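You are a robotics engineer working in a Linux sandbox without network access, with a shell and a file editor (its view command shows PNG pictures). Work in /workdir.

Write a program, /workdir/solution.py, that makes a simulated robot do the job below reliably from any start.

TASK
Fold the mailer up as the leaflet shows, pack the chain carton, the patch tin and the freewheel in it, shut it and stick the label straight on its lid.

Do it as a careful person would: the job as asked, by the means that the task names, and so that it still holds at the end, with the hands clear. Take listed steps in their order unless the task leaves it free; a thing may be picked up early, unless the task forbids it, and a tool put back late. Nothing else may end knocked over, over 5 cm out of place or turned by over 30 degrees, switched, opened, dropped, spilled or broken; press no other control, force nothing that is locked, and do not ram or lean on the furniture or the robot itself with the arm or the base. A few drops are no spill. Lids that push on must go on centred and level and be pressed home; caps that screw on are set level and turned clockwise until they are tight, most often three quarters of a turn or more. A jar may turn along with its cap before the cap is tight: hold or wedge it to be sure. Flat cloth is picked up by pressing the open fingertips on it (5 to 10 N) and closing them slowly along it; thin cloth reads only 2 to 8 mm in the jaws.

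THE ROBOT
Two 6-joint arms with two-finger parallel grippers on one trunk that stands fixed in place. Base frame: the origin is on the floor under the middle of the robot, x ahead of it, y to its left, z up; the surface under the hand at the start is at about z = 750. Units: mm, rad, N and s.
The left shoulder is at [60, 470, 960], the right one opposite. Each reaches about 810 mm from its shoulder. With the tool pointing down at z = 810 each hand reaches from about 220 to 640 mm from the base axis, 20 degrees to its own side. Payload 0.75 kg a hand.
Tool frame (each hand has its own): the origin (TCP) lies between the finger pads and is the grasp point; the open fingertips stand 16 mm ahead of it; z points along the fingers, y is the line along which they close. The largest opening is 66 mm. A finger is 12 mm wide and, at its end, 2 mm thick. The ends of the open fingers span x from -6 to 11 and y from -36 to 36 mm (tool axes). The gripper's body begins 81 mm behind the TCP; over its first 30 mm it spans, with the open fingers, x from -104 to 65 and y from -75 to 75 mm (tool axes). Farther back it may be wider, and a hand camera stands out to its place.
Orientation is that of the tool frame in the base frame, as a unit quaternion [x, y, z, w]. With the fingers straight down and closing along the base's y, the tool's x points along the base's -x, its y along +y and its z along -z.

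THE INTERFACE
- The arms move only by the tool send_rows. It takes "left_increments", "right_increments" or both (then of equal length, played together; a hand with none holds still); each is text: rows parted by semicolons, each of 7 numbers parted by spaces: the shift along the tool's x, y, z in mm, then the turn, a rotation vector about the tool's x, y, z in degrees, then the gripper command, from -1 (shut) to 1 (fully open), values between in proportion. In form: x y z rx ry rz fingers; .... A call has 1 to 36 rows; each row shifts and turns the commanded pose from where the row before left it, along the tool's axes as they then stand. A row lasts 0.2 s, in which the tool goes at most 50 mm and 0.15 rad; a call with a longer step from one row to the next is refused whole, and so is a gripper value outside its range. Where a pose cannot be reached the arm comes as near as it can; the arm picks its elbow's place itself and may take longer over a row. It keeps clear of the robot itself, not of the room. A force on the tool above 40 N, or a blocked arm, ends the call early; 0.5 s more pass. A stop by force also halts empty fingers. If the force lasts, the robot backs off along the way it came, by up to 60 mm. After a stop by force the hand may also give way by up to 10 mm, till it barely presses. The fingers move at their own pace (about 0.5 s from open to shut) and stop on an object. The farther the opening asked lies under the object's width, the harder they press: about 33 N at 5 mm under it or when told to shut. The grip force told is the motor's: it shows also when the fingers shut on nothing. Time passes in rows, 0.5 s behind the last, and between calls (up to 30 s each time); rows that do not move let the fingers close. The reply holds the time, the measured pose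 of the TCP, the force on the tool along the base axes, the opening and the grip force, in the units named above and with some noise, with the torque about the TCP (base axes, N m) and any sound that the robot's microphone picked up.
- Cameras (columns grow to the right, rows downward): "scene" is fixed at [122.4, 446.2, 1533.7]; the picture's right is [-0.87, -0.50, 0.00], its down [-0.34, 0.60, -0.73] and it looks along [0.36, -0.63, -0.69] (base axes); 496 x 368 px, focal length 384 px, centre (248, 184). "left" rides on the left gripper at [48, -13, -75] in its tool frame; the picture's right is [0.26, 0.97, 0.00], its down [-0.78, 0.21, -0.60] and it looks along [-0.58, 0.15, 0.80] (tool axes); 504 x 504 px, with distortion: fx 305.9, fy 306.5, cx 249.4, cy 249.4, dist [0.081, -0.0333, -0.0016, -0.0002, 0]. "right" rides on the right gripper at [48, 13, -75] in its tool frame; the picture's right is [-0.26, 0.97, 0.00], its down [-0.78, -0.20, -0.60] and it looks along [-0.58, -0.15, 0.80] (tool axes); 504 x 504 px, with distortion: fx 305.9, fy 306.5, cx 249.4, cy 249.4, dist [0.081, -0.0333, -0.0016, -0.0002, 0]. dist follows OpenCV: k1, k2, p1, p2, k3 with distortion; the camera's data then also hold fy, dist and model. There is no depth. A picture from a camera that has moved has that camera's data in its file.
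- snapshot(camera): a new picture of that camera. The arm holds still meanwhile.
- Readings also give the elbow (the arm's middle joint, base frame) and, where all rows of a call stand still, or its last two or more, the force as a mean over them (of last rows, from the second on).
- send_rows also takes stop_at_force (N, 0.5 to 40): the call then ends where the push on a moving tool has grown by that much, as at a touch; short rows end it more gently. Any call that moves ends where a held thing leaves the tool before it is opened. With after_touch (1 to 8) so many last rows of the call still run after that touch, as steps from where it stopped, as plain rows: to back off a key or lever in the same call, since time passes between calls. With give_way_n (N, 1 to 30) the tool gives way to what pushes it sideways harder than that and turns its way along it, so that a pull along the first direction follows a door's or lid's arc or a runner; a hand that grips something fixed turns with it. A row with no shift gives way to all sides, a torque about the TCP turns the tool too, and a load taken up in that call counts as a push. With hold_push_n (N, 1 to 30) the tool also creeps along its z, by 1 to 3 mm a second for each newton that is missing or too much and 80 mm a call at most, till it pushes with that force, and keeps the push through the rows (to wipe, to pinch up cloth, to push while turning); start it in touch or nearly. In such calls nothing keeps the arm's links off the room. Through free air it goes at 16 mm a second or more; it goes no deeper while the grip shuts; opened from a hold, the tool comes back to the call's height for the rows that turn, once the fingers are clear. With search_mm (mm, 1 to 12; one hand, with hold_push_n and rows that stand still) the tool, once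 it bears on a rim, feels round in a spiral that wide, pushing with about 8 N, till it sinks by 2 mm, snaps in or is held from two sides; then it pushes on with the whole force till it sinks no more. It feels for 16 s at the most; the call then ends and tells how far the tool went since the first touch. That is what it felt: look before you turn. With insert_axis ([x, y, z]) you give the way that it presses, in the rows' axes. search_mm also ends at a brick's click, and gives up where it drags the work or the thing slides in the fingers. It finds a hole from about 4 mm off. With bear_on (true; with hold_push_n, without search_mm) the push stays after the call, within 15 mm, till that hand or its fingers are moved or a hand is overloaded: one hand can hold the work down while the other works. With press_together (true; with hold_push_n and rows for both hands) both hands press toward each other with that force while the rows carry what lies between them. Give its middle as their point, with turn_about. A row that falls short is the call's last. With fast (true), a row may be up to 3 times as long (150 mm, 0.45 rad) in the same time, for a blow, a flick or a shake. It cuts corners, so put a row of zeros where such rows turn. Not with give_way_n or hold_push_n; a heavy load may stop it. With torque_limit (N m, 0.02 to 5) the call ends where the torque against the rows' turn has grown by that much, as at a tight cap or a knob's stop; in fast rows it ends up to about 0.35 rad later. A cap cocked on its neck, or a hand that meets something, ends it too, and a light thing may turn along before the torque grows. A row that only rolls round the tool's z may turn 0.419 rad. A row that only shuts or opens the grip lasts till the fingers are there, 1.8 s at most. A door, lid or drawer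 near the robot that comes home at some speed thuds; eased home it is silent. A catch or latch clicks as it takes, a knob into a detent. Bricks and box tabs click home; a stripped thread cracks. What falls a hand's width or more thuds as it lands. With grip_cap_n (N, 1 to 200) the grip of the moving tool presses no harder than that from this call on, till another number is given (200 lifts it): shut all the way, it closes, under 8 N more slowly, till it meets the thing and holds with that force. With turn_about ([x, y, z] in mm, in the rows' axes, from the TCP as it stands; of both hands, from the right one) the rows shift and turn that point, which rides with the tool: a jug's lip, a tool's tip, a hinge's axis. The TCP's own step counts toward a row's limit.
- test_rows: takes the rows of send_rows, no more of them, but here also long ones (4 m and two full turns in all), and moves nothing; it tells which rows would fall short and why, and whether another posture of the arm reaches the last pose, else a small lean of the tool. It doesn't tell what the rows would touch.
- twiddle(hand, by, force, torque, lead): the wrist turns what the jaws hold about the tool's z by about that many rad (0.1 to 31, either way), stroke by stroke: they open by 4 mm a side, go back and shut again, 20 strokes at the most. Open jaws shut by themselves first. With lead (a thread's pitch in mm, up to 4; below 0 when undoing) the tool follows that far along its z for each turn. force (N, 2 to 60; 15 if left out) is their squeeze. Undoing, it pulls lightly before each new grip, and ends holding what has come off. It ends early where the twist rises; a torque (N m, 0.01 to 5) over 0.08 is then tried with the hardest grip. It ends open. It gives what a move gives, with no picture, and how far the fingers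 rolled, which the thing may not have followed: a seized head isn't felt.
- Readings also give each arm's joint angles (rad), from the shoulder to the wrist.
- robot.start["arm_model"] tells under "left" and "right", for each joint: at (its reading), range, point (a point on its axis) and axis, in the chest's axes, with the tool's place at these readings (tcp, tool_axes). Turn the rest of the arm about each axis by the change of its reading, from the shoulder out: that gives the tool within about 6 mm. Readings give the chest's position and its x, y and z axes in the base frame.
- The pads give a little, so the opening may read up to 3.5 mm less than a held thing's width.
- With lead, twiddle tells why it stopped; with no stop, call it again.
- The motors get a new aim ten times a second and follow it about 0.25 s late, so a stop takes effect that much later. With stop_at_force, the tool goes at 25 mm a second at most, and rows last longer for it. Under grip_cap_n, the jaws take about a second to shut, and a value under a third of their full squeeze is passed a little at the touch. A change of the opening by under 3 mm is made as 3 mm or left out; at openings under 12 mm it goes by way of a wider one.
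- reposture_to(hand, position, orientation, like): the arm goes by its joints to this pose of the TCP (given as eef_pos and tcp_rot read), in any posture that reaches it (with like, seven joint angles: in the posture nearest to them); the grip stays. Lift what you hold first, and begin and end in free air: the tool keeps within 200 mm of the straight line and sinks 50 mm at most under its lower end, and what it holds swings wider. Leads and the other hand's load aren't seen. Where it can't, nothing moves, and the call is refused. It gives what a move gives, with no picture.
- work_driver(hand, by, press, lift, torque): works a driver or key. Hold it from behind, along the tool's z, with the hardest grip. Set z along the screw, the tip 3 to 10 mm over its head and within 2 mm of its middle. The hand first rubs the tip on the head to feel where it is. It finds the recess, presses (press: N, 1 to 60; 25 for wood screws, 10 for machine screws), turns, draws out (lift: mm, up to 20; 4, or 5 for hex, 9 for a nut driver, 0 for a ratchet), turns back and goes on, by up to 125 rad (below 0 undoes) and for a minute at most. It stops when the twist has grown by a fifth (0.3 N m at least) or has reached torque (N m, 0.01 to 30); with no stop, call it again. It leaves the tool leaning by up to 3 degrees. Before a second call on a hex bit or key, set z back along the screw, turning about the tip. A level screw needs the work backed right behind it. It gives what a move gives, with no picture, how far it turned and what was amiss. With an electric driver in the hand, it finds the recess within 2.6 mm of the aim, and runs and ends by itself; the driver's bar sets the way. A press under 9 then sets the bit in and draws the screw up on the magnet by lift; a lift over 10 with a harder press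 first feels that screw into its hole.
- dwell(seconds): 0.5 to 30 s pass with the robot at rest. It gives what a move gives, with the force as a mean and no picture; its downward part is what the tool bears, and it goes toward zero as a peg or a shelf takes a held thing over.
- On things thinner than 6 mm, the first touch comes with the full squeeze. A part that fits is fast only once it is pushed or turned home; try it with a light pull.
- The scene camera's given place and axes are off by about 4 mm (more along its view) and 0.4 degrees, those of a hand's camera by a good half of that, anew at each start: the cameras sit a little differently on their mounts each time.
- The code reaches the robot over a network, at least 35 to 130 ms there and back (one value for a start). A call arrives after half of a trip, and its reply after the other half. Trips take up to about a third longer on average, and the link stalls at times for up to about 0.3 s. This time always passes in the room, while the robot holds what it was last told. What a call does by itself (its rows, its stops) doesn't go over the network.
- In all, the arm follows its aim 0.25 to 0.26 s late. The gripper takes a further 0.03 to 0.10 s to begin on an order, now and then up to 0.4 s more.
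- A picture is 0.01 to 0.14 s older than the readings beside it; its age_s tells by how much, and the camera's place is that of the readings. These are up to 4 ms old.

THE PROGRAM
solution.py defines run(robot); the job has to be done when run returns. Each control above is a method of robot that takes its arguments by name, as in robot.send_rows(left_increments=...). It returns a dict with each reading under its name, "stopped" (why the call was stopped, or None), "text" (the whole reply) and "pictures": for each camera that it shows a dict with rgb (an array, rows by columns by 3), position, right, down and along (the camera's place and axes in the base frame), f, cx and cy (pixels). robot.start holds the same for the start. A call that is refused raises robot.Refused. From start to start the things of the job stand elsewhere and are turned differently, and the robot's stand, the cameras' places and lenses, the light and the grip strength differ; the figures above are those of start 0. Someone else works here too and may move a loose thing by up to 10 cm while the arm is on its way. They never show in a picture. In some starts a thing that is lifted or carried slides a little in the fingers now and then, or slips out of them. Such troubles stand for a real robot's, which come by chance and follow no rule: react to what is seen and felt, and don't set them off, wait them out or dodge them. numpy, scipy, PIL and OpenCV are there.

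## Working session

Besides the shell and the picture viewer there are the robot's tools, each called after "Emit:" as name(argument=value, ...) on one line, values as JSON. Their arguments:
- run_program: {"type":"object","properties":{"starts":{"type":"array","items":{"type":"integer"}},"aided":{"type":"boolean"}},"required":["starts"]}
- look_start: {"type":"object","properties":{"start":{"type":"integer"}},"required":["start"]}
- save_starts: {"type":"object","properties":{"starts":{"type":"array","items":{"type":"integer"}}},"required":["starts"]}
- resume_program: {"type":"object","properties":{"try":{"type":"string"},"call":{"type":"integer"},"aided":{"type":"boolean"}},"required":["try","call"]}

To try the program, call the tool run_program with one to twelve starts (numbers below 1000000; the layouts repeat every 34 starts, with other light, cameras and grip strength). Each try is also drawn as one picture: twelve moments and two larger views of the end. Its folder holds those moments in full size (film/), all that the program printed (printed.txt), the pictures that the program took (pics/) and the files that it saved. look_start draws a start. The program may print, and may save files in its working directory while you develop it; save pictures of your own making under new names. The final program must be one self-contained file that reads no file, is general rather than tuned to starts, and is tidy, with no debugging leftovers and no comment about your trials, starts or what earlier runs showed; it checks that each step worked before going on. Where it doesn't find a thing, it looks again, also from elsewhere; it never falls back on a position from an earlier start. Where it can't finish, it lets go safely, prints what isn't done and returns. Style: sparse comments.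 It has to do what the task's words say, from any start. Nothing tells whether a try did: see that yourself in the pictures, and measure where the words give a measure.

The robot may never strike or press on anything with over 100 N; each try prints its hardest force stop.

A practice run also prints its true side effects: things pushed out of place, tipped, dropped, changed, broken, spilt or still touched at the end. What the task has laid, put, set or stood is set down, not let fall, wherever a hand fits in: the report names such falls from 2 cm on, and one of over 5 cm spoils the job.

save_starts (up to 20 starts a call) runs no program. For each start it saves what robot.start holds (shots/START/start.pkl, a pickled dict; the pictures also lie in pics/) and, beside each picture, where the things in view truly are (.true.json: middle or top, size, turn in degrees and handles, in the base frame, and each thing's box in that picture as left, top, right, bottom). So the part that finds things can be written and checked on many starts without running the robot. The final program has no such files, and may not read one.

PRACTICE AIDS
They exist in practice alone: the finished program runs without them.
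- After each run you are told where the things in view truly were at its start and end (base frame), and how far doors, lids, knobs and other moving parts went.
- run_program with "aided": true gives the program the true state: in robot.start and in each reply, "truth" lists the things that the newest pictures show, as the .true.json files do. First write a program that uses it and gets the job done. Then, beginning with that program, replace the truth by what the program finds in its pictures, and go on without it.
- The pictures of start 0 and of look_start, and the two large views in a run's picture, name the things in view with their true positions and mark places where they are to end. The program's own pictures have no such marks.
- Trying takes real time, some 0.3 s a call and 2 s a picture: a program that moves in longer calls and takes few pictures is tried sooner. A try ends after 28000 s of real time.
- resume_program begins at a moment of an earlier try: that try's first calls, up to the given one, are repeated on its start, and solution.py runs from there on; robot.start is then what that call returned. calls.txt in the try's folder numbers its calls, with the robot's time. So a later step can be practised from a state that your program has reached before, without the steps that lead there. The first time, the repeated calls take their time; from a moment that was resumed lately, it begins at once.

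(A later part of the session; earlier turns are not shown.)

```bash
cd /workdir && wc -l src/*.py && cat src/f_fold.py
```

```text
   222 src/a_core.py
   122 src/b_flat.py
   261 src/c_bot.py
    92 src/d_box.py
   195 src/e_eye.py
   461 src/f_fold.py
   157 src/g_lid.py
   280 src/h_pack.py
   182 src/i_label.py
   217 src/j_job.py
  2189 total


HAND = {-1: 'left', 1: 'right'}
FRONT, BACK = -1, 1
# Joint angles from which the hand cameras look at the table
PARK = .35, 0, 1.7, 0, 1.45, .35
STAND_BY, SECOND_VIEW = (.28, .24, 1.89, .67, 1.34, -1.15), (.59, -.12, 1.96, .72, 1.21, 0)
FIRST_VIEWS = {
    'left': ((.79, .12, 1.96, .93, 1.02, .01), (.78, .78, .78, .32, 1.78, -.96),
             (1.14, .32, 1.78, -1.17, .69, -.86), (1.14, .51, 1.28, .17, 1.23, 1.03)),
    'right': ((.03, -.11, 2.16, .83, 1.47, .01), (1.17, .47, 1.31, -.73, 1.7, -.91),
              (1.18, .59, .99, 0, 1.37, 1.77), (.05, 0, 2.17, 1.24, .71, 1.88))}
CLOSE_VIEWS = ((.15, .33, 2.05, 1.28, .89, 2.06), (.81, .79, .95, .11, 1.36, 2.78), (1.43, .33, 1.72, -.66, .69, 2.82),
               (1.42, .43, 1.68, -.86, 1.61, -.43), (.55, .63, 1.69, 1.15, 1.1, -.43))


class Folder(Bot):
    """Strokes on the mailer. Side s is 1 for the right and -1 for the left; u counts outwards on that side."""

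    def __init__(self, robot):
        super().__init__(robot)
        self.box, self.folds = None, dict.fromkeys(PANELS, 0.0)
        self.squeezed, self.rolled = {1: False, -1: False}, {1: False, -1: False}

    def at(self, s, u, v, z):
        return self.box((s * u, v, z))

    def towards(self, s, u, v, z):
        return self.box.R @ vec(s * u, v, z)

    def tool(self, s, out, back, roll):
        """Fingers down and closing along u, rolled about the vertical, the wrist leaning outwards and backwards."""
        return self.box.R @ expm(np.radians(vec(-back, s * out, 0))) @ rot(EZ, s * roll) @ frame(-EZ, -EX)

    def finger(self, s, u, v, z, R, opening, which=1):
        """The hand's pose that puts the tip of its outer (1) or inner (-1) finger at a point."""
        across = R[:, 1] * np.sign(R[:, 1] @ self.towards(s, which, 0, 0))
        return self.at(s, u, v, z) - across * opening / 2, R, opening

    def do(self, s, way, speed=5, rest=0, cap=None):
        self.move(speed, rest=rest, options=cap and {'grip_cap_n': cap}, **{HAND[s]: way})

    def reach(self, s, pose, height, avoid=None):
        self.hop(height, avoid, **{HAND[s]: pose})

    def stand_by(self, *sides, height=150):
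        self.hop(height, **{HAND[s]: (*self.arms[HAND[s]].true(vec(*STAND_BY))[:2], 66) for s in sides})

    def sense(self, *sides, height=150, loose=(), doubt=False, guesses=()):
        """Look where the mailer is and how far its loose parts stand up. The unexpected gets a look from elsewhere."""
        loose = [*loose] + [name for name, is_loose in (
            ('back', self.folds['back'] and not self.rolled[1]), ('lid', self.folds['back']),
            ('flap', self.folds['back'] and self.folds['lid'] < 80)) if is_loose]
        self.stand_by(*sides, height=height)
        views = [self.look(HAND[s]) for s in sides]
        place, folds, score = fit = track(views, self.box, self.folds, loose, 12)
        if doubt or score < .14 or any(abs(folds[name] - self.folds[name]) > 12 for name in loose):
            self.swing(**{HAND[s]: [SECOND_VIEW] for s in sides})
            views += [self.look(HAND[s]) for s in sides]
            self.swing(**{HAND[s]: [STAND_BY] for s in sides})
            place, folds, score = fit = track(views, self.box, self.folds, loose, 12)
        fits = [fit, track(views, self.box, self.folds, loose, 114)] if score < .14 else [fit]
        fits += [track(views, self.box, {**self.folds, **guess}, (), 60) for guess in guesses]
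        place, folds, score = max(fits, key=lambda fit: fit[2])
        self.score, self.views = score, len(views)
        if score < .09:
            raise Failed('the mailer is not to be seen')
        self.box, self.folds = place, folds
        return views

    def check(self, name, least, *sides, height=150, also=()):
        expected = self.folds
        for doubt in (False, True):
            self.folds = expected
            views = self.sense(*sides, height=height, loose=(name, *also), doubt=doubt)
            if self.folds[name] >= least:
                return views
        raise Failed('the %s has sprung back' % name)

    def advantage(self, views, folds):
        """How much better other folds fit the views than those that were found."""
        edges = [Edges(view) for view in views]
        return outline_score(edges, self.box, folds) - outline_score(edges, self.box, self.folds)

    def pinches(self, s):
        return 1.2 < self.arms[HAND[s]].width < 14

    def check_pinch(self, s):
        if not self.pinches(s):
            raise Failed('the card is not between the fingers')

    def leaning(self, s, p):
        """Fingers pointing away from the shoulder as far as it takes to reach a point on the table."""
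        out = (p - self.arms[HAND[s]].points[0]) * [1, 1, 0]
        tilt = np.interp(np.linalg.norm(out), (540, 620, 700, 750), (12, 28, 47, 58))
        return frame(unit(out) * sind(tilt) - EZ * cosd(tilt), np.cross(EZ, out))

    def from_shoulder(self, s, p):
        return np.linalg.norm(p[..., :2] - self.arms[HAND[s]].points[0, :2], axis=-1)

    def hold(self, s, u, v, lean, z=5, push=15):
        """Press the card to the table with the shut fingers."""
        p, arm = self.at(s, u, v, z), self.arms[HAND[s]]
        distance = np.linalg.norm(arm.aim[0] - p)
        if distance > 8 or not arm.push.any():
            height = 25 if distance < 90 else 150 if self.folds['right outer'] else 110
            self.reach(s, (p + 12 * EZ, self.tool(s, *lean), 0), height)
            self.do(s, [(p,), pushing(-push * EZ)], 8)

    def pry(self, s, u, v, radius, lift, roll, lean):
        """Lift an edge off the table: the outer finger closes on it with a light, steady push and rises."""
        def pose(z, out=0):
            R = self.tool(s, 8.5 + lean * max(z, 0) / lift, 0, roll)
            return self.finger(s, u + out - radius + np.sqrt(radius ** 2 - z ** 2), v, z + level, R, 58)[:2]

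        arm, inwards, level = self.arms[HAND[s]], self.towards(s, -1, 0, 0), 0
        self.do(s, [(*pose(8, 8), 58, 0 * EZ), pose(-1, 8), pushing(-4 * EZ)], 6)
        level = max(arm.pose[0][2] - arm.aim[0][2] - 3, 0)
        self.do(s, [(*pose(-1), 0, 4 * inwards - 3 * EZ)], 3, rest=4, cap=4)
        self.note('closed')
        self.do(s, [pushing(4 * inwards)] + [pose(z) for z in (0, 1, 2, 3, 4, 5.5, 7, 9, *range(11, lift + 1, 3))], 5)
        self.note('pried')

    def stand_up(self, s, u, v, radius, lift, roll, grip):
        """Stand a flat panel upright by its outer edge and pinch it."""
        def beside(z):
            return self.finger(s, u + 8, v, z, self.tool(s, 8.5, 0, roll), 58)

        self.reach(s, beside(12), 80)
        self.pry(s, u, v, radius, lift, roll, 0)
        for _ in range(3):
            self.do(s, [(*beside(lift - 3), 0 * EZ)], 8)
            self.pry(s, u, v, radius, lift, roll, 9)
            p, R, _ = self.finger(s, u - .58 * radius, v, lift, self.tool(s, 16, 0, roll), 40)
            self.do(s, [(p, R, None, 0 * EZ), grip], 4, rest=4)
            self.note('stood')
            if self.arms[HAND[s]].width < 25:
                self.do(s, [jaws(9), PAUSE, jaws(0)], rest=4, cap=200)
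                if self.arms[HAND[s]].width > 1.2:
                    return
            self.do(s, [(self.at(s, u - 25, v, 75), None, 58), beside(70)], 15)
        raise Failed('the card does not come up')

    def stand_ear(self, s, end, lean):
        R = self.tool(s, 0, lean, 180)
        grip = self.on_ear(s, end, 0, 90, R)
        ear = self.folds[HAND[s] + (' back ear' if end == BACK else ' front ear')]
        if ear < 55:
            return self.stand_up(s, 142.5, end * 84, 52, 23, 165, grip)
        p = self.on_ear(s, end, 0, ear, R)[0]
        self.reach(s, (p + 45 * EZ, R, 50), 90)
        self.do(s, [(p,), (*grip, 0)], 8, rest=4)
        self.check_pinch(s)

    def fold_back_ear(self, s):
        self.hold(-s, 0, 82, (30, 13, -115))
        self.stand_ear(s, BACK, 0)
        self.hold(-s, 47, 20, (32, -1, -119))
        tips = (93, 32, 2), (80, 30, 5), (66, 22, 8), (57, 14, 8), (54, 8, 8)
        way = [self.finger(s, u, 84, z, self.tool(s, out, 0, 180), 36) for u, z, out in tips]
        self.do(s, way + [pushing(-6 * EZ)], 7)
        self.wait(6)
        self.note('pressed')
        self.do(s, [(*way[3], 0 * EZ), way[2], way[1], self.finger(s, 110, 84, 45, self.tool(s, 0, 0, 180), 66)], 15)
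        self.folds[HAND[s] + ' back ear'] = 102
        self.check(HAND[s] + ' back ear', 82, 1, -1, height=100)

    def on_ear(self, s, end, wall, ear, R, r=26, l=41):
        """The hand's place for a pinch r from the wall's crease and l from the ear's."""
        n = l * sind(ear)
        v, z = 56.5 + r * cosd(wall) - n * sind(wall), 1.3 + r * sind(wall) + n * cosd(wall)
        return self.at(s, 90 + l * cosd(ear), end * v, z) + 5 * R[:, 2], R

    def raise_front(self):
        """Swing the front wall up by its pinched ear, pushing down past halfway, and open the ear again."""
        self.hold(1, 20, -76, (35, 12, -112))
        self.stand_ear(-1, FRONT, -20)
        self.hold(1, 30, -25, (35, 10, -125))
        way = []
        for wall in range(10, 91, 10):
            R = self.tool(-1, 0, np.interp(wall, (0, 45, 60, 90), (-20, 25, 25, 0)), 180)
            up = np.interp(wall, (10, 25, 40, 60, 90), (2, 1, -2, -8, -10))
            inwards = np.interp(wall, (10, 40, 60, 90), (1, 4, 3, 0))
            way.append((*self.on_ear(-1, FRONT, wall, 90, R), 0, self.towards(-1, 0, inwards, up)))
        self.do(-1, way, 5)
        self.note('raise')
        self.do(-1, [(*self.on_ear(-1, FRONT, 90, ear, self.tool(-1, 0, 0, ear + 90)), 0, -9 * max(sind(ear), 0) * EZ)
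                     for ear in range(75, -46, -15)], 8)
        self.wait(2)
        self.do(-1, [jaws(50)], rest=2)
        self.folds.update({'front': 50, 'left front ear': -8})
        self.check('front', 33, 1, -1, height=120, also=['left front ear'])

    def overfold_front(self):
        """Card springs back, so the wall is held well past upright for a while."""
        def pose(wall, off=0):
            if wall < 90:
                v, z = -63 * cosd(wall) - np.interp(wall, (55, 90), (20, 3)), 63 * sind(wall) - 26
            else:
                v, z = -43 * cosd(wall) - 3 * sind(wall), 1.3 + 43 * sind(wall) - 3 * cosd(wall)
            lean = (np.interp(wall, (60, 97), x) for x in ((23, 31), (19, 12), (5, -89)))
            return self.at(-1, -9, v - 56.5 - off, z), self.tool(-1, *lean), 0

        self.hold(1, 55, 26, (25, 0, -85))
        start = np.clip(self.folds['front'], 48, 70)
        self.reach(-1, pose(start, 16), 100)
        angles = np.linspace(start, 156, 13)
        self.do(-1, [(*pose(a), self.towards(-1, 0, sind(a), cosd(a)) * a / 30) for a in angles], 6)
        self.wait(15)
        self.note('over')
        self.do(-1, [(*pose(a), 0 * EZ) for a in (139, 122, 105, 97)] + [(pose(70)[0],)], 10)
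        self.folds.update({'front': 90, 'left front ear': -12, 'right front ear': -24})
        self.check('front', 80, 1, -1, height=120, also=['left front ear', 'right front ear'])

    def fold_front_ear(self, s):
        def pose(ear):
            return self.on_ear(s, FRONT, 89, ear, self.tool(s, 0, 0, max(ear, -12) - 90), 38, 38)

        name = HAND[s] + ' front ear'
        self.hold(-s, 66, 23, (31, 7, -82))
        poses = [pose(ear) for ear in np.linspace(self.folds[name], 163, 12)]
        self.reach(s, (*poses[0], 46), 90)
        self.do(s, [jaws(0)], rest=4)
        self.check_pinch(s)
        self.do(s, poses[1:], 8)
        self.wait(10)
        self.note('ear over')
        self.do(s, [pose(ear) for ear in (148, 133, 118, 104)] + [jaws(36)], 12, rest=1)
        self.folds[name] = 92
        self.check(name, 72, 1, -1, height=120, also=['front', HAND[-s] + ' front ear'])

    def about_back(self, pose, angle):
        crease, Q = self.at(1, 0, 56.5, 1.3), rot(self.box.R[:, 0], angle)
        return crease + Q @ (pose[0] - crease), Q @ pose[1]

    def raise_back(self):
        """Turn the back wall up by its left ear, in several grips, as the wrist has room for 45 degrees at a time.
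        Gives the pose that holds the wall firmly upright."""
        wall = min(self.folds['back'], 85)
        for i, (ear, r) in enumerate(((76, 39), (76, 37), (88, 33))[np.searchsorted((12, 22), wall):]):
            R = rot(self.towards(-1, 0, -1, 0), 90 - ear) @ self.tool(-1, 0, min(15 + wall, 60), 180)
            p, R = grip = self.about_back((self.on_ear(-1, BACK, 0, ear, R, r, 39)[0], R), wall)
            p = p + self.towards(-1, -1, 0, 0) * 39 * sind(self.folds['left back ear'] - ear) / 2
            turn = min(47, 87 - wall)
            if not i:
                self.reach(-1, (p - 25 * R[:, 2], R, 44), 80 + wall)
            self.do(-1, [(p, R, 44, 0 * EZ), (*grip, 0)], 8, rest=4)
            self.note('pinched')
            self.check_pinch(-1)
            self.do(-1, [(*self.about_back(grip, a), 0, -3 * EZ) for a in np.linspace(0, turn, 7)[1:]], 5, rest=1)
            self.note('turned')
            if ear < 80:
                self.wait(8)
                self.do(-1, [(*self.about_back(grip, 35), 0, 0 * EZ), jaws(44)], 8, rest=2)
                wall = self.folds['back'] = (wall + 34) / 2
                self.folds['left back ear'] = 84
                self.note('free')
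        R = self.about_back(grip, min(turn, np.interp(self.box.origin[0], (325, 350), (34, 47))))[1]
        self.do(-1, [(self.about_back(grip, 91 - wall)[0], R, None, -16 * EZ)], 4, rest=2)
        self.note('stop')
        firm = (*self.arms['left'].aim, None, -18 * EZ)
        self.do(-1, [(*self.about_back(self.arms['left'].pose, -5), None, -8 * EZ)], rest=2)
        self.folds['back'] = 86
        self.note('eased')
        return firm

    def lift_side(self, s):
        """Kink a side so that its edge stays off the table, then get a finger under it and swing it up."""
        def tip(angle, r, out, back=0):
            return self.finger(s, 93.3 + r * cosd(angle), -15, r * sind(angle), self.tool(s, out, back, 0), 58)

        outer, top, inner = (HAND[s] + ' ' + name for name in ('outer', 'top', 'inner'))
        if self.rolled[-s]:
            self.steady_by_side(-s)
        else:
            self.hold(-s, 66, 23, (31, 7, -82))
        self.reach(s, tip(5, 139, 8.5), 80 + 2 * self.folds[outer])
        if self.folds[outer] + self.folds[inner] < 9:
            self.pry(s, 224.3, -15, 66, 44, 0, 0)
            self.do(s, [(*tip(17, 136, 10), 0 * EZ)], 7, cap=200)
        self.do(s, [tip(6, 138, 24), tip(1.2, 134, 30)], 7)
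        self.note('side')
        swing = (1.2, 125, 30), (4, 122, 30), (11, 121, 30), (25, 121, 32), (45, 121, 32), (60, 119, 32)
        self.do(s, [tip(*x) for x in swing], 5)
        self.note('swung')
        way = [tip(*x) for x in ((47, 92, 32, -5), (38, 70, 32, -5), (40, 57, 32, -8),
                                (60, 58, 30, -12), (80, 58, 22, -21), (99, 58, 16, -24))]
        self.do(s, way, 5)
        self.note('side')
        self.wait(4)
        self.do(s, way[-2:-4:-1] + [tip(48, 85, 32, -5), tip(42, 145, 34), (self.at(s, 195, -20, 150), None, 66)], 12)
        self.folds.update({outer: 48, top: 3, inner: 5})
        views = self.check(outer, 26, *[s] if self.rolled[-s] else [s, -s])
        flat = {**self.folds, outer: 0, top: 0, inner: 0}
        if self.advantage(views, flat) > 0:
            self.folds = flat
            raise Failed('the side still lies flat')

    def inner_finger(self, s, tips):
        return [self.finger(s, u, -2, z, self.tool(s, out, -12, 180), w, -1) for u, z, out, w in tips]

    def upright_side(self, s):
        tips = (218, 50), (193, 70), (166, 93), (138, 106), (112, 104), (99, 90)
        way = self.inner_finger(s, [(u, z, 10, 56) for u, z in tips])
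        self.reach(s, way[0], 150)
        self.do(s, way[1:], 7)
        self.note('upright')

    def curl_side(self, s, angles):
        """Bend the wall's top over, pushing close to its crease, or the weaker crease beyond would give instead."""
        poses = self.inner_finger(s, [(88 - 11 * sind(a), 64.3 + 11 * cosd(a), 12, 56) for a in angles])
        self.do(s, [(*pose, self.towards(s, -cosd(a), 0, -sind(a)) * 7) for pose, a in zip(poses, angles)], 3)
        self.note('curl')

    def finish_curl(self, s):
        """A finger that lags is stuck on the unbent wall, and goes again further in."""
        arm = self.arms[HAND[s]]
        inside, beside, above = self.inner_finger(s, [(68, 52, 10, 56), (90, 70, 12, 56), (92, 82, 12, 56)])
        for _ in range(3):
            self.curl_side(s, (75, 95))
            if arm.pose[0][2] - arm.aim[0][2] < 7:
                self.do(s, [(*inside, -4 * EZ)], 4, rest=1)
                self.note('inside')
                if np.linalg.norm(arm.pose[0] - arm.aim[0]) < 9:
                    return
            self.do(s, [(*beside, 0 * EZ), above], 5)
            self.box = Place(*self.at(s, -8, 0, 0)[:2], self.box.xyt[2])
            self.curl_side(s, (-15, 15, 35, 55))
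        raise Failed('the top of the side does not bend')

    def regain_side(self, s):
        """A rolled wall that was let go springs half open: push it upright and bring the inner finger down on it."""
        tips = ((150, 44, 22, 64), (134, 40, 22, 62), (120, 46, 22, 54), (106, 51, 22, 48), (94, 52, 20, 42),
                (94, 52, 8, 40), (95, 42, 4, 40))
        way = [self.finger(s, u, -2, z, self.tool(s, out, -12, 170), w) for u, z, out, w in tips]
        self.reach(s, way[0], 150)
        self.do(s, way[1:], 4)
        self.note('regained')

    def roll_side(self, s):
        way = self.inner_finger(s, [(63, 40, 6, 54), (62, 28, 3, 50), (66, 18, 0, 40)])
        self.do(s, [(*way[0], 0 * EZ)], 4)
        self.wait(6)
        self.note('curl')
        self.do(s, way[1:], 6)
        squeeze = (84, 17, 30), (85, 18, 22), (87, 19, 14)
        self.do(s, [(self.at(s, u, -4, z), None, w) for u, z, w in squeeze], 1.2, rest=2)
        self.squeezed[s] = True
        for name, angle in ('outer', 90), ('top', 72), ('inner', 108), ('front ear', 90), ('back ear', 90):
            self.folds[HAND[s] + ' ' + name] = angle
        self.note('squeezed')

    def pinch_foot(self, s, z):
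        """The inner wall's tabs slide along the floor only while the fingers don't bear down on it."""
        arm = self.arms[HAND[s]]
        slack = max(arm.width - 12, 0)
        self.do(s, [(self.at(s, 88 - slack / 2, -4, z + 6), None, 24 + slack, 0 * EZ), PAUSE,
                    (self.at(s, 88 - slack / 2, -4, z),), (self.at(s, 88, -4, z), None, 0)], rest=5, cap=200)
        self.note('low')
        for lift in (3, 6, 9):
            if arm.width > 12:
                self.do(s, [(self.at(s, 88, -4, z + lift),)], rest=2)
                self.note('low')

    def click_tabs(self, s):
        """Pinch the rolled wall's foot over the slots, stroke it down with a light grip, and press it home."""
        for grip in (15, 20, 12, 17):
            self.pinch_foot(s, 14)
            self.pinch_foot(s, 10)
            if not self.pinches(s):
                return self.do(s, [jaws(50), PAUSE, (self.at(s, 80, -4, 100),)], 12)
            self.do(s, [jaws(15), PAUSE, (self.at(s, 88, -4, 36),)], rest=1)
            self.do(s, [jaws(0)], rest=7, cap=grip)
            with suppress(Failed):
                self.do(s, [(self.at(s, 88, -4, 18), None, None, -20 * EZ)], 2, rest=1)
            self.note('push')
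            if self.locked(s):
                break
        self.do(s, [EASE, jaws(24), PAUSE, (self.at(s, 89, -4, 80),), jaws(0), PAUSE, PAUSE], 12, cap=200)
        self.do(s, [(self.at(s, 88, -4, 68),)], 4)
        with suppress(Failed):
            self.do(s, [pushing(-31 * EZ)], rest=3)
        self.note('push')
        self.do(s, [EASE, (self.at(s, 89, -4, 80),), jaws(24), PAUSE], 12)

    def lock_side(self, s):
        for _ in range(3):
            if self.squeezed[s]:
                self.regain_side(s)
            self.roll_side(s)
            self.click_tabs(s)
            if self.locked(s):
                return
        raise Failed('the tabs do not click')

    def locked(self, s):
        """Two clicks tell that both tabs of a side are home."""
        if self.clicks > 1:
            self.rolled[s] = True
            h = HAND[s]
            self.folds.update({'front': 90, 'back': 90, h + ' outer': 90, h + ' top': 86, h + ' inner': 94})
        return self.rolled[s]

    def hold_side(self, s, height=150, push=8):
        self.reach(s, (self.at(s, 90, -30, 80), self.tool(s, 0, -15, 180), 30), height)
        self.do(s, [(self.at(s, 90, -20, 38),), jaws(0), PAUSE, PAUSE, PAUSE, pushing(-push * EZ)], 12)
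        self.check_pinch(s)

    def steady_by_side(self, s):
        if self.arms[HAND[s]].opening:
            self.hold_side(s)
            self.sense(-s)

    def free_side(self, s):
        self.do(s, [EASE, jaws(30), PAUSE, (self.at(s, 90, -32, 85),)], 12)

    def roll_right_side(self):
        """The back wall has to be held up till the rolled side locks its ear."""
        if self.locked(1):
            return
        held = self.folds['back'] < 50
        if held:
            self.hold(1, 45, 4, (15, -15, 177))
        firm = self.raise_back()
        if held:
            self.do(1, [EASE, (self.at(1, 52, 3, 50),), (self.at(1, 100, -16, 135),)], 15)
        before = self.box
        self.check('back', 72, 1, also=['right outer'])
        # The pinched ear keeps the mailer from sliding sideways
        self.box = Place(*before(before.local(self.box.origin) * EY)[:2], self.box.xyt[2])
        if self.squeezed[1]:
            self.do(-1, [(*self.about_back(firm, -1), None, -15 * EZ)], rest=2)
        else:
            self.upright_side(1)
            self.do(-1, [firm], rest=2)
            self.curl_side(1, (-15, 15, 35, 55))
            self.do(-1, [(*self.about_back(firm, -2), None, -12 * EZ)], rest=1)
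            self.finish_curl(1)
        self.lock_side(1)
        self.hold_side(1, 80)
        self.do(-1, [EASE, jaws(30)], rest=3)
        p, R = self.arms['left'].aim
        self.do(-1, [(p - 50 * R[:, 2],), (self.at(-1, 130, -25, 100),)], 15)
        self.sense(-1)

    def roll_left_side(self):
        if self.locked(-1):
            return
        self.steady_by_side(1)
        if not self.squeezed[-1]:
            self.upright_side(-1)
            self.curl_side(-1, (-15, 15, 35, 55))
            self.finish_curl(-1)
        self.lock_side(-1)
        self.sense(-1)

    def wait(self, seconds):
        self.update(self.robot.dwell(seconds=seconds))

    def note(self, tag):
        pass
```

```bash
cd /workdir && cat src/a_core.py src/c_bot.py && cat dev/e68.py && cat dev/mk.py
```

```text
"""Folds a flat mailer, packs three things in it, shuts it and labels it. Units are mm, N and s."""
import re
from collections import namedtuple
from contextlib import suppress
from functools import cached_property
from itertools import product

import cv2
import numpy as np
from scipy.ndimage import gaussian_filter1d
from scipy.optimize import least_squares
from scipy.spatial.transform import Rotation as Rot

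TABLE = 750.0
HANDS = ('left', 'right')
SIDE = {'left': -1, 'right': 1}
JOINTS = [0, 1, 3, 4, 5, 6]
EX, EY, EZ = np.eye(3)


class Failed(Exception):
    pass


def vec(*v):
    return np.array(v, float)


def unit(v):
    v = np.asarray(v, float)
    return v / np.linalg.norm(v)


def sind(deg):
    return np.sin(np.radians(deg))


def cosd(deg):
    return np.cos(np.radians(deg))


def expm(w):
    a = np.sqrt(w @ w)
    if a < 1e-12:
        return np.eye(3)
    x, y, z = w / a
    K = np.array([[0, -z, y], [z, 0, -x], [-y, x, 0]])
    return np.eye(3) + np.sin(a) * K + (1 - np.cos(a)) * K @ K


def logm(R):
    return Rot.from_matrix(R).as_rotvec()


def rot(axis, deg):
    return expm(unit(axis) * np.radians(deg))


def frame(z, y):
    z = unit(z)
    y = unit(np.asarray(y, float) - z * np.dot(y, z))
    return np.column_stack([np.cross(y, z), y, z])


def cross(a, b):
    return a[..., [1, 2, 0]] * b[..., [2, 0, 1]] - a[..., [2, 0, 1]] * b[..., [1, 2, 0]]


TIP = vec(4.7, 0, 16)
# The gripper's bulk behind its fingertips, as boxes in the tool's axes
BULK = np.array([((-25, -76, -117), (21, 76, -90)), ((-120, -23, -157), (-70, 23, -110)),
                 ((-80, -38, -215), (30, 38, -117)), ((20, -28, -112), (64, 28, -88))], float)
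TRUNK_EDGE = np.array([(x, y, z) for x, z in ((178, 838), (178, 808), (148, 838)) for y in range(-600, 600, 12)], float)


def gap(p, R, points):
    """The least distance of points from the bulk of a hand at a pose."""
    local = ((points - p) @ R)[:, None]
    return np.linalg.norm(local - np.clip(local, BULK[:, 0], BULK[:, 1]), axis=2).min()


class Arm:
    """Kinematics of one arm. Poses are those of the point between the fingertips."""
    STIFFNESS = vec(150, 320, 330, 50, 115, 30) * 1000

    def __init__(self, name, start):
        self.name = name
        m = start['arm_model'][name]
        self.at = np.array(m['at'])[JOINTS]
        self.limits = np.array(m['range'])[JOINTS]
        self.axes = np.array([unit(m['axis'][j]) for j in JOINTS])
        self.points = np.array(m['point'])[JOINTS] + vec(0, 0, round(start['chest position'][2]))
        self.tcp = np.array(m['tcp']) + vec(0, 0, round(start['chest position'][2]))
        self.tool = Rot.from_matrix(np.array(m['tool_axes']).T).as_matrix()
        self.offset = np.zeros(6)
        self.mount = np.zeros(6)
        self.balance = np.ones(3)
        self.read(start)
        self.opening = 66.0
        self.settle()

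    def settle(self):
        """Take the measured pose as the commanded one."""
        self.cmd, self.push = self.raw, np.zeros(3)
        self.goal = self.q.copy()
        self.lag = np.zeros(6)

    def stall(self):
        """Take it that the command has stopped short where the arm is."""
        self.goal = self.q.copy()
        self.cmd = self.fk(self.q - self.lag)[:2]

    def fk(self, q):
        R, t = np.eye(3), np.zeros(3)
        axes, points = np.empty((6, 3)), np.empty((6, 3))
        for j in range(6):
            axes[j], points[j] = R @ self.axes[j], R @ self.points[j] + t
            Q = expm(axes[j] * (q[j] - self.at[j]))
            R, t = Q @ R, Q @ (t - points[j]) + points[j]
        p = R @ self.tcp + t
        return p, R @ self.tool, cross(axes, p - points).T, axes.T

    def true(self, q):
        p, R, Jp, Jr = self.fk(q + self.offset)
        return p + R @ TIP, R, Jp + cross(Jr.T, R @ TIP).T, Jr

    def ik(self, p, R, q):
        q = q.copy()
        for _ in range(40):
            p0, R0, Jp, Jr = self.true(q)
            e = np.r_[p - p0, 200 * logm(R @ R0.T)]
            if np.abs(e).max() < .02:
                break
            J = np.vstack([Jp, 200 * Jr])
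            d = np.linalg.solve(J.T @ J + np.eye(6), J.T @ e)
            q += d * min(1, .3 / np.abs(d).max())
        return q, np.abs(e).max()

    def posture(self, p, R):
        """Joint angles for a pose, with the elbow up and the wrist unflipped; None if out of reach."""
        for roll in (0, 2, -2):
            q, miss = self.ik(p, R, vec(np.arctan2(*(p - self.points[0])[1::-1]), .4, 1.3, 0, 1.2, roll))
            if q[4] < 0:
                q[3:] = q[3] + np.pi, -q[4], q[5] + np.pi
            q[3:] = (q[3:] + np.pi) % (2 * np.pi) - np.pi
            if miss < 1 and self.margin(q) > 0:
                return q
        return None

    def margin(self, q):
        """How far the joints are from their limits, less a little for safety."""
        return min((q - self.limits[:, 0]).min(), (self.limits[:, 1] - q).min()) - .03

    def read(self, reply):
        n = self.name
        self.raw = np.array(reply[n + '_eef_pos']), Rot.from_quat(reply[n + '_tcp_rot']).as_matrix()
        q = np.array(reply[n + '_joint angles'])[JOINTS]
        p, _, Jp, _ = self.fk(q)
        self.q = q + Jp.T @ np.linalg.solve(Jp @ Jp.T + 3e3 * np.eye(3), self.raw[0] - p)
        self.width = reply[n + '_gripper_width']

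    @property
    def pose(self):
        return self.true(self.q)[:2]

    @property
    def aim(self):
        return self.true(self.goal)[:2]

    def friction(self, q):
        """How far the joints rest off their command after turning up and after turning down."""
        p, R = self.fk(q)[:2]
        reach = np.linalg.norm((p - 200 * R[:, 2] - self.points[1])[:2]) - 450
        return vec(-2.5, -11 + .028 * reach, -8, -2, 0, -3) / 1000, vec(2.5, 27 + .075 * reach, 7.5, 2, 7, 3) / 1000

    def trim(self, gain):
        """Put a miss in free air down to the command, so that the next row makes up for it."""
        p0, R0 = self.fk(self.goal)[:2]
        p1, R1 = self.fk(self.goal + gain * (self.q - self.goal))[:2]
        self.cmd = self.cmd[0] + p1 - p0, R1 @ R0.T @ self.cmd[1]

    def row(self, q, opening, push):
        """One row towards joint angles q, leading each joint by its friction and by what it takes to push."""
        lo, hi = self.friction(q)
        self.lag = np.clip(self.lag - (q - self.goal) * (hi - lo) / .004, lo, hi)
        self.goal, self.opening, self.push = q, opening, push
        p1, R1 = self.fk(q - self.lag + push @ self.true(q)[2] / self.STIFFNESS)[:2]
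        p0, R0 = self.cmd
        shift, turn = R0.T @ (p1 - p0), logm(R0.T @ R1)
        shift *= min(1, 49.5 / max(np.linalg.norm(shift), 1e-9))
        turn *= min(1, .148 / max(np.linalg.norm(turn), 1e-9))
        row = np.round(np.r_[shift, np.degrees(turn), opening / 33 - 1], 3)
        self.cmd = p0 + R0 @ row[:3], R0 @ expm(np.radians(row[3:6]))
        return ' '.join('%.3f' % x for x in row)


def camera_pose(pic):
    R = np.column_stack([pic['right'], pic['down'], pic['along']])
    return np.array(pic['position'], float), Rot.from_matrix(R).as_matrix()


def project(pic, X, pose):
    c = (np.asarray(X, float) - pose[0]) @ pose[1]
    z = np.maximum(c[..., 2], 1e-3)
    x, y = c[..., 0] / z, c[..., 1] / z
    if 'dist' in pic:
        k1, k2, p1, p2, k3 = pic['dist']
        r2 = np.minimum(x * x + y * y, 2.0)
        k = 1 + k1 * r2 + k2 * r2 ** 2 + k3 * r2 ** 3
        x, y = x * k + 2 * p1 * x * y + p2 * (r2 + 2 * x * x), y * k + p1 * (r2 + 2 * y * y) + 2 * p2 * x * y
    return np.clip(np.stack([pic['f'] * x + pic['cx'], pic.get('fy', pic['f']) * y + pic['cy']], -1), -9999, 9999)


def sample(img, px):
    px = px.astype(np.float32)
    shape = px.shape[:-1]
    px = px.reshape(shape[0], -1, 2)
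    return cv2.remap(img, px[..., 0], px[..., 1], cv2.INTER_LINEAR).reshape(shape + img.shape[2:])


def nudge(pose, x):
    return pose[0] + x[:3], expm(x[3:6]) @ pose[1]


FINGER_SECTIONS = (0, (-5, 5), (0, 2)), (-16, (-11, 10), (1, 8)), (-78, (-34, 32), (6, 32))
FINGER = np.array([(x, y, z) for z, xs, ys in FINGER_SECTIONS for x in xs for y in ys], float)
FINGER_COLOUR = vec(42, 39, 35)
OPEN_FINGERS = np.vstack([(FINGER + 33 * EY) * [1, s, 1] for s in (-1, 1)])


def jaws(opening, push=None):
    return None, None, opening, push


def pushing(force):
    return None, None, None, force


# A way is a list of steps (point, orientation, opening, push); what a step leaves out stays as it is.
PAUSE, EASE = (None,), pushing(0 * EZ)


class View:
    """A picture together with the readings at its time."""

    def __init__(self, pic, arm=None):
        self.pic, self.arm = pic, arm
        if arm:
            self.pic = {**pic, 'rgb': pic['rgb'] * arm.balance}
            self.q, self.width = arm.q.copy(), arm.width
            p, R = camera_pose(pic)
            self.eye = arm.raw[1].T @ (p - arm.raw[0]) - TIP, arm.raw[1].T @ R

    @property
    def pose(self):
        if not self.arm:
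            return camera_pose(self.pic)
        p, R = self.arm.true(self.q)[:2]
        c, C = nudge(self.arm.eye, self.arm.mount)
        return p + R @ c, R @ C

    @cached_property
    def fingers(self):
        mask = np.zeros(self.pic['rgb'].shape[:2], np.uint8)
        for s in (-1, 1) if self.arm else ():
            px = project(self.pic, (FINGER + EY * self.width / 2) * [1, s, 1], self.eye)
            cv2.fillConvexPoly(mask, cv2.convexHull(px.astype(np.int32)), 1)
        return mask

    @cached_property
    def free(self):
        """Where the hand's own fingers don't hide the view."""
        return cv2.erode(np.pad(1 - self.fingers[2:-2, 2:-2], 2), np.ones((9, 9), np.uint8))

    def white_balance(self):
        """The gains that give the grey fingers their usual colour."""
        colours = self.pic['rgb'][cv2.erode(self.fingers, np.ones((15, 15), np.uint8)) > 0]
        return FINGER_COLOUR / colours[colours.sum(1) <= np.percentile(colours.sum(1), 60)].mean(0)

    @cached_property
    def logs(self):
        return np.log(cv2.GaussianBlur(self.pic['rgb'].astype(np.float32), (0, 0), .7) + 10)

    def flatten(self, image, points):
        """An image's values at a grid of points in the room; NaN where they aren't in view."""
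        px = project(self.pic, points, self.pose)
        return np.where(sample(self.free, px) > 0, sample(image.astype(np.float32), px), np.nan)


class Bot:
    def __init__(self, robot):
        self.robot, self.reply, self.clicks, self.busy = robot, robot.start, 0, HANDS
        self.arms = {h: Arm(h, robot.start) for h in HANDS}
        for h, arm in self.arms.items():
            view = View(robot.start['pictures'][h], arm)
            arm.eye, arm.balance = view.eye, view.white_balance()

    def update(self, reply):
        self.reply = reply
        self.clicks += ''.join(re.findall(r'heard:.*', reply.get('text', ''))).count('click')
        for arm in self.arms.values():
            arm.read(reply)

    def look(self, camera):
        return View(self.robot.snapshot(camera=camera)['pictures'][camera], self.arms.get(camera))

    def move(self, speed=25, turn=6.5, rest=0, options=None, **ways):
        """Play ways for one hand or both; speed is in mm and turn in degrees a row."""
        count = max(len(w) for w in ways.values())
        plans = {h: self.plan((*self.arms[h].aim, self.arms[h].opening, self.arms[h].push), way, count)
                 for h, way in ways.items()}
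        steps = np.max([self.steps(plan, speed, turn) for plan in plans.values()], 0)
        paths = {h: self.follow(self.arms[h], self.arms[h].goal, plan, steps) for h, plan in plans.items()}
        self.play({h: p + p[-1:] * rest for h, p in paths.items()}, options)

    def go(self, speed=40, turn=7.5, **ways):
        """A move that ends in free air."""
        self.move(speed, turn, 1, **ways)
        for h in ways:
            self.arms[h].trim(.7)

    def swing(self, **goals):
        """Go by the joints to the given angles."""
        paths = {}
        for h, stops in goals.items():
            arm = self.arms[h]
            q0, paths[h] = arm.goal, []
            for q1 in map(np.array, stops):
                paths[h] += [(q, arm.opening, 0 * EZ) for q in self.by_joints(arm, q0, q1)]
                q0 = q1
        count = max(len(p) for p in paths.values()) + 1
        self.play({h: p + p[-1:] * (count - len(p)) for h, p in paths.items()})

    def hop(self, height, avoid=None, **goals):
        """Go to poses by way of a height over the table, or higher to pass over the points to avoid."""
        paths = {}
        for h, (p, R, opening) in goals.items():
            arm = self.arms[h]
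            for level in TABLE + np.arange(height, height + 151, 25):
                over = np.r_[p[:2], max(p[2], level)]
                q = arm.posture(over, R)
                if q is None:
                    raise Failed('the %s hand cannot reach %s' % (h, np.round(over)))
                rise, across = self.rise(arm, level), []
                lowest = min(over[2], max(arm.aim[0][2], level))
                for x in self.by_joints(arm, rise[-1][0], q):
                    at, axes = arm.true(x)[:2]
                    across.append((arm.ik(at + EZ * max(lowest - at[2], 0), axes, x)[0], opening, 0 * EZ))
                if avoid is None or min(gap(*arm.true(x)[:2], avoid) for x, _, _ in across) > 12:
                    break
            paths[h] = rise + across + self.line(arm, across[-1], [(p,)], 25)
        count = max(len(p) for p in paths.values()) + 1
        self.play({h: p + p[-1:] * (count - len(p)) for h, p in paths.items()})
        for h in goals:
            self.arms[h].trim(.7)

    def rise(self, arm, level):
        """Straight up, or somewhat towards the shoulder where the arm is stretched out."""
        p = arm.aim[0]
        for back in (0, 30, 60, 90):
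            up = p + EZ * max(level - p[2], 0) + back * unit((arm.points[0] - p) * [1, 1, 0])
            with suppress(Failed):
                return self.line(arm, (arm.goal, arm.opening, arm.push), [EASE, (up,)], 30)
        raise Failed('the %s hand cannot rise' % arm.name)

    def line(self, arm, first, way, speed):
        plan = self.plan((*arm.true(first[0])[:2], *first[1:]), way, len(way))
        return self.follow(arm, first[0], plan, self.steps(plan, speed, 7.5))

    @staticmethod
    def plan(first, way, count):
        plan = [first]
        for i in range(count):
            given = (*(way[i] if i < len(way) else PAUSE), None, None, None)
            plan.append(tuple(old if new is None else new for old, new in zip(plan[-1], given)))
        return plan

    @staticmethod
    def steps(plan, speed, turn):
        rows = [max(np.linalg.norm(p1 - p0) / speed, np.degrees(np.linalg.norm(logm(R1 @ R0.T))) / turn,
                    np.linalg.norm(f1 - f0) / 3) for (p0, R0, _, f0), (p1, R1, _, f1) in zip(plan, plan[1:])]
        return [max(1, int(np.ceil(n - .05))) for n in rows]

    @staticmethod
    def follow(arm, q, plan, steps):
        path, least = [], min(arm.margin(q) - .002, 0)
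        for (p0, R0, w0, f0), (p1, R1, w1, f1), n in zip(plan, plan[1:], steps):
            turn = logm(R1 @ R0.T)
            for f in np.arange(1, n + 1) / n:
                q, miss = arm.ik(p0 + (p1 - p0) * f, expm(turn * f) @ R0, q)
                q[5] -= np.clip(q[5] - np.clip(q[5], *arm.limits[5] + [.04, -.04]), -.12, .12)
                if miss > 1 or arm.margin(q) < least:
                    raise Failed('the %s hand cannot reach %s' % (arm.name, np.round(p0 + (p1 - p0) * f)))
                path.append((q, w0 + (w1 - w0) * f, f0 + (f1 - f0) * f))
        return path

    @staticmethod
    def by_joints(arm, q0, q1):
        poses = [arm.fk(q0 + (q1 - q0) * f)[:2] for f in np.linspace(0, 1, 7)]
        n = int(6 * max(max(np.linalg.norm(b[0] - a[0]) / 45, np.linalg.norm(logm(b[1] @ a[1].T)) / .14)
                        for a, b in zip(poses, poses[1:]))) + 1
        return [q0 + (q1 - q0) * (i + 1) / n for i in range(n)]

    def play(self, paths, options=None):
        """Send the rows. After a jolt on a holding hand, or a row that falls a little short, the rest still runs."""
        self.busy = list(paths)
        holding = {h: (arm.goal, arm.opening, arm.push) for h, arm in self.arms.items() if h not in paths}
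        while any(paths.values()):
            rows = {h + '_increments': '; '.join(self.arms[h].row(*x) for x in p[:36]) for h, p in paths.items()}
            try:
                self.update(self.robot.send_rows(**rows, **(options or {})))
            except self.robot.Refused as refusal:
                for h in paths:
                    self.arms[h].stall()
                raise Failed(refusal)
            why, done = self.reply['stopped'], 36
            short = re.search(r'out of reach.*?row (\d+).*?short by ([\d.]+)', self.reply.get('text', ''))
            if why:
                jolted = [h for h in holding if re.search(r'%s hand\): the (force|held)' % h, why)]
                for h in [*paths, *jolted] if 'left the tool' in why else HANDS:
                    self.arms[h].settle()
                if not jolted and 'left the tool' not in why:
                    raise Failed(why)
                done = int(re.search(r'row (\d+)', why).group(1)) - len(jolted)
                paths = {**paths, **{h: [holding.pop(h)] * max(map(len, paths.values())) for h in jolted}}
            elif short:
                for h in paths:
                    self.arms[h].stall()
                if float(short.group(2)) > 6:
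                    raise Failed('a hand is stopped short of its aim')
                done = int(short.group(1))
            paths = {h: p[done:] for h, p in paths.items()}

    def aim_camera(self, hand, target, along, distance, heading):
        """The hand's pose from which its camera looks along a direction at a target."""
        c, C = self.arms[hand].eye
        R = frame(along, heading) @ C.T
        return target - unit(along) * distance - R @ c, R


def calibrate(shots, place):
    """Fit the arms' reading errors and the blank's place to camera poses (view, pose, weight) in the blank's frame."""
    arms = list(dict.fromkeys(view.arm for view, _, _ in shots))
    spread = np.r_[.025, .012, .012, .07, .04, .07, [2.0] * 3, [.004] * 3]
    floor = np.diag(vec(.4, .4, .4, .0012, .0012, .0012) ** 2)
    whiten = [np.linalg.cholesky(np.linalg.inv(np.linalg.inv(w) + floor)).T for _, _, w in shots]

    def adopt(x):
        for i, arm in enumerate(arms):
            arm.offset, arm.mount = (x[3 + 12 * i:15 + 12 * i] * spread).reshape(2, 6)
        return Place(*(place.xyt + x[:3] * [1, 1, .005]))

    def residuals(x):
        at, out = adopt(x), [x[3:]]
        for arm in arms:
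            q = next(view.q for view, _, _ in shots if view.arm is arm)
            out.append((arm.fk(q + arm.offset)[0] - arm.fk(q)[0]) / 6)
        for (view, (c, C), _), W in zip(shots, whiten):
            p, R = view.pose
            out.append(W @ np.r_[at.local(p) - c, logm(at.R.T @ R @ C.T)])
        return np.concatenate(out)

    return adopt(least_squares(residuals, np.zeros(3 + 12 * len(arms)), loss='soft_l1', f_scale=2.5).x)


def measure_blank(view, guess, reach, turn):
    """(view, camera pose in the blank's frame, weight) and the blank's rough place, or None if it isn't seen."""
    pose, home, best = view.pose, Place(0, 0, 0), None
    for place in search_blank(view.pic, pose, guess, reach, turn, 3):
        (c, C), weight, count, share = fit_camera(view.pic, (home(place.local(pose[0])), place.R.T @ pose[1]), home)
        if count > 70 and share > .55 and (not best or count > best[0]):
            best = count, (view, (home.local(c), C), weight), place
            if share > .75:
                break
    return best and best[1:]


def locate(shot):
    """The blank's place from one camera pose in its frame."""
    view, (c, C), _ = shot
    p, R = view.pose
    yaw = logm(R @ C.T)[2]
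    return Place(*(p - expm(EZ * yaw) @ c)[:2], yaw)
QUIET=('curl',)
Z0,DZ,DU=75,0,0
@guarded
def run(b,robot,V):
    s=1; arm=b.arms['right']; true=b.box
    b.box=Place(*b.at(s,DU,0,0)[:2],b.box.xyt[2]); b.box.origin=b.box.origin+DZ*EZ
    def tip():
        p,R=arm.pose; across=R[:,1]*np.sign(R[:,1]@b.towards(s,-1,0,0)); return true.local(p+across*28)*[s,1,1]
    def say(t):
        b.look('scene'); builtins.print(t,tip(),np.round(np.array(b.reply['right_force'])@b.box.R),re.sub(r' [LF]\w+| R[BF]E\w+','',robot.angles()))
    b.do(-1,[pushing(-22*EZ)],rest=2)
    b.do(s,b.inner_finger(s,[(103,84,12,56),(103,Z0,12,56)]),4,rest=1); say('low')
    r=Z0-64.3
    for A in ((-15,),(15,),(35,),(55,),(75,95)):
        poses=b.inner_finger(s,[(88-r*sind(a),64.3+r*cosd(a),12,56) for a in A])
        b.do(s,[(*pose,b.towards(s,-cosd(a),0,-sind(a))*7) for pose,a in zip(poses,A)],3); say(A)
import sys,glob,pickle,base64,py_compile,zlib
# mk.py exp.py [run call]
s=''.join(open(f).read() for f in sorted(glob.glob('/workdir/src/*.py')))+open('/workdir/dev/dbg.py').read()
if len(sys.argv)>2:
    run=glob.glob('/workdir/runs/'+(sys.argv[2] if '_' in sys.argv[2] else '%03d_*'%int(sys.argv[2])))[0]; n=int(sys.argv[3])
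    st,states=pickle.load(open(run+'/states.pkl','rb'))
    R=dict(states[n],n=n,start=st)
    s=s.replace('RESUME=None','import zlib\nRESUME=pickle.loads(zlib.decompress(base64.b64decode(%r)))'%base64.b64encode(zlib.compress(pickle.dumps(R))))
    print(run.split('/')[-1],n)
s+=open(sys.argv[1]).read()
open('/workdir/solution.py','w').write(s); py_compile.compile('/workdir/solution.py',doraise=True)
```

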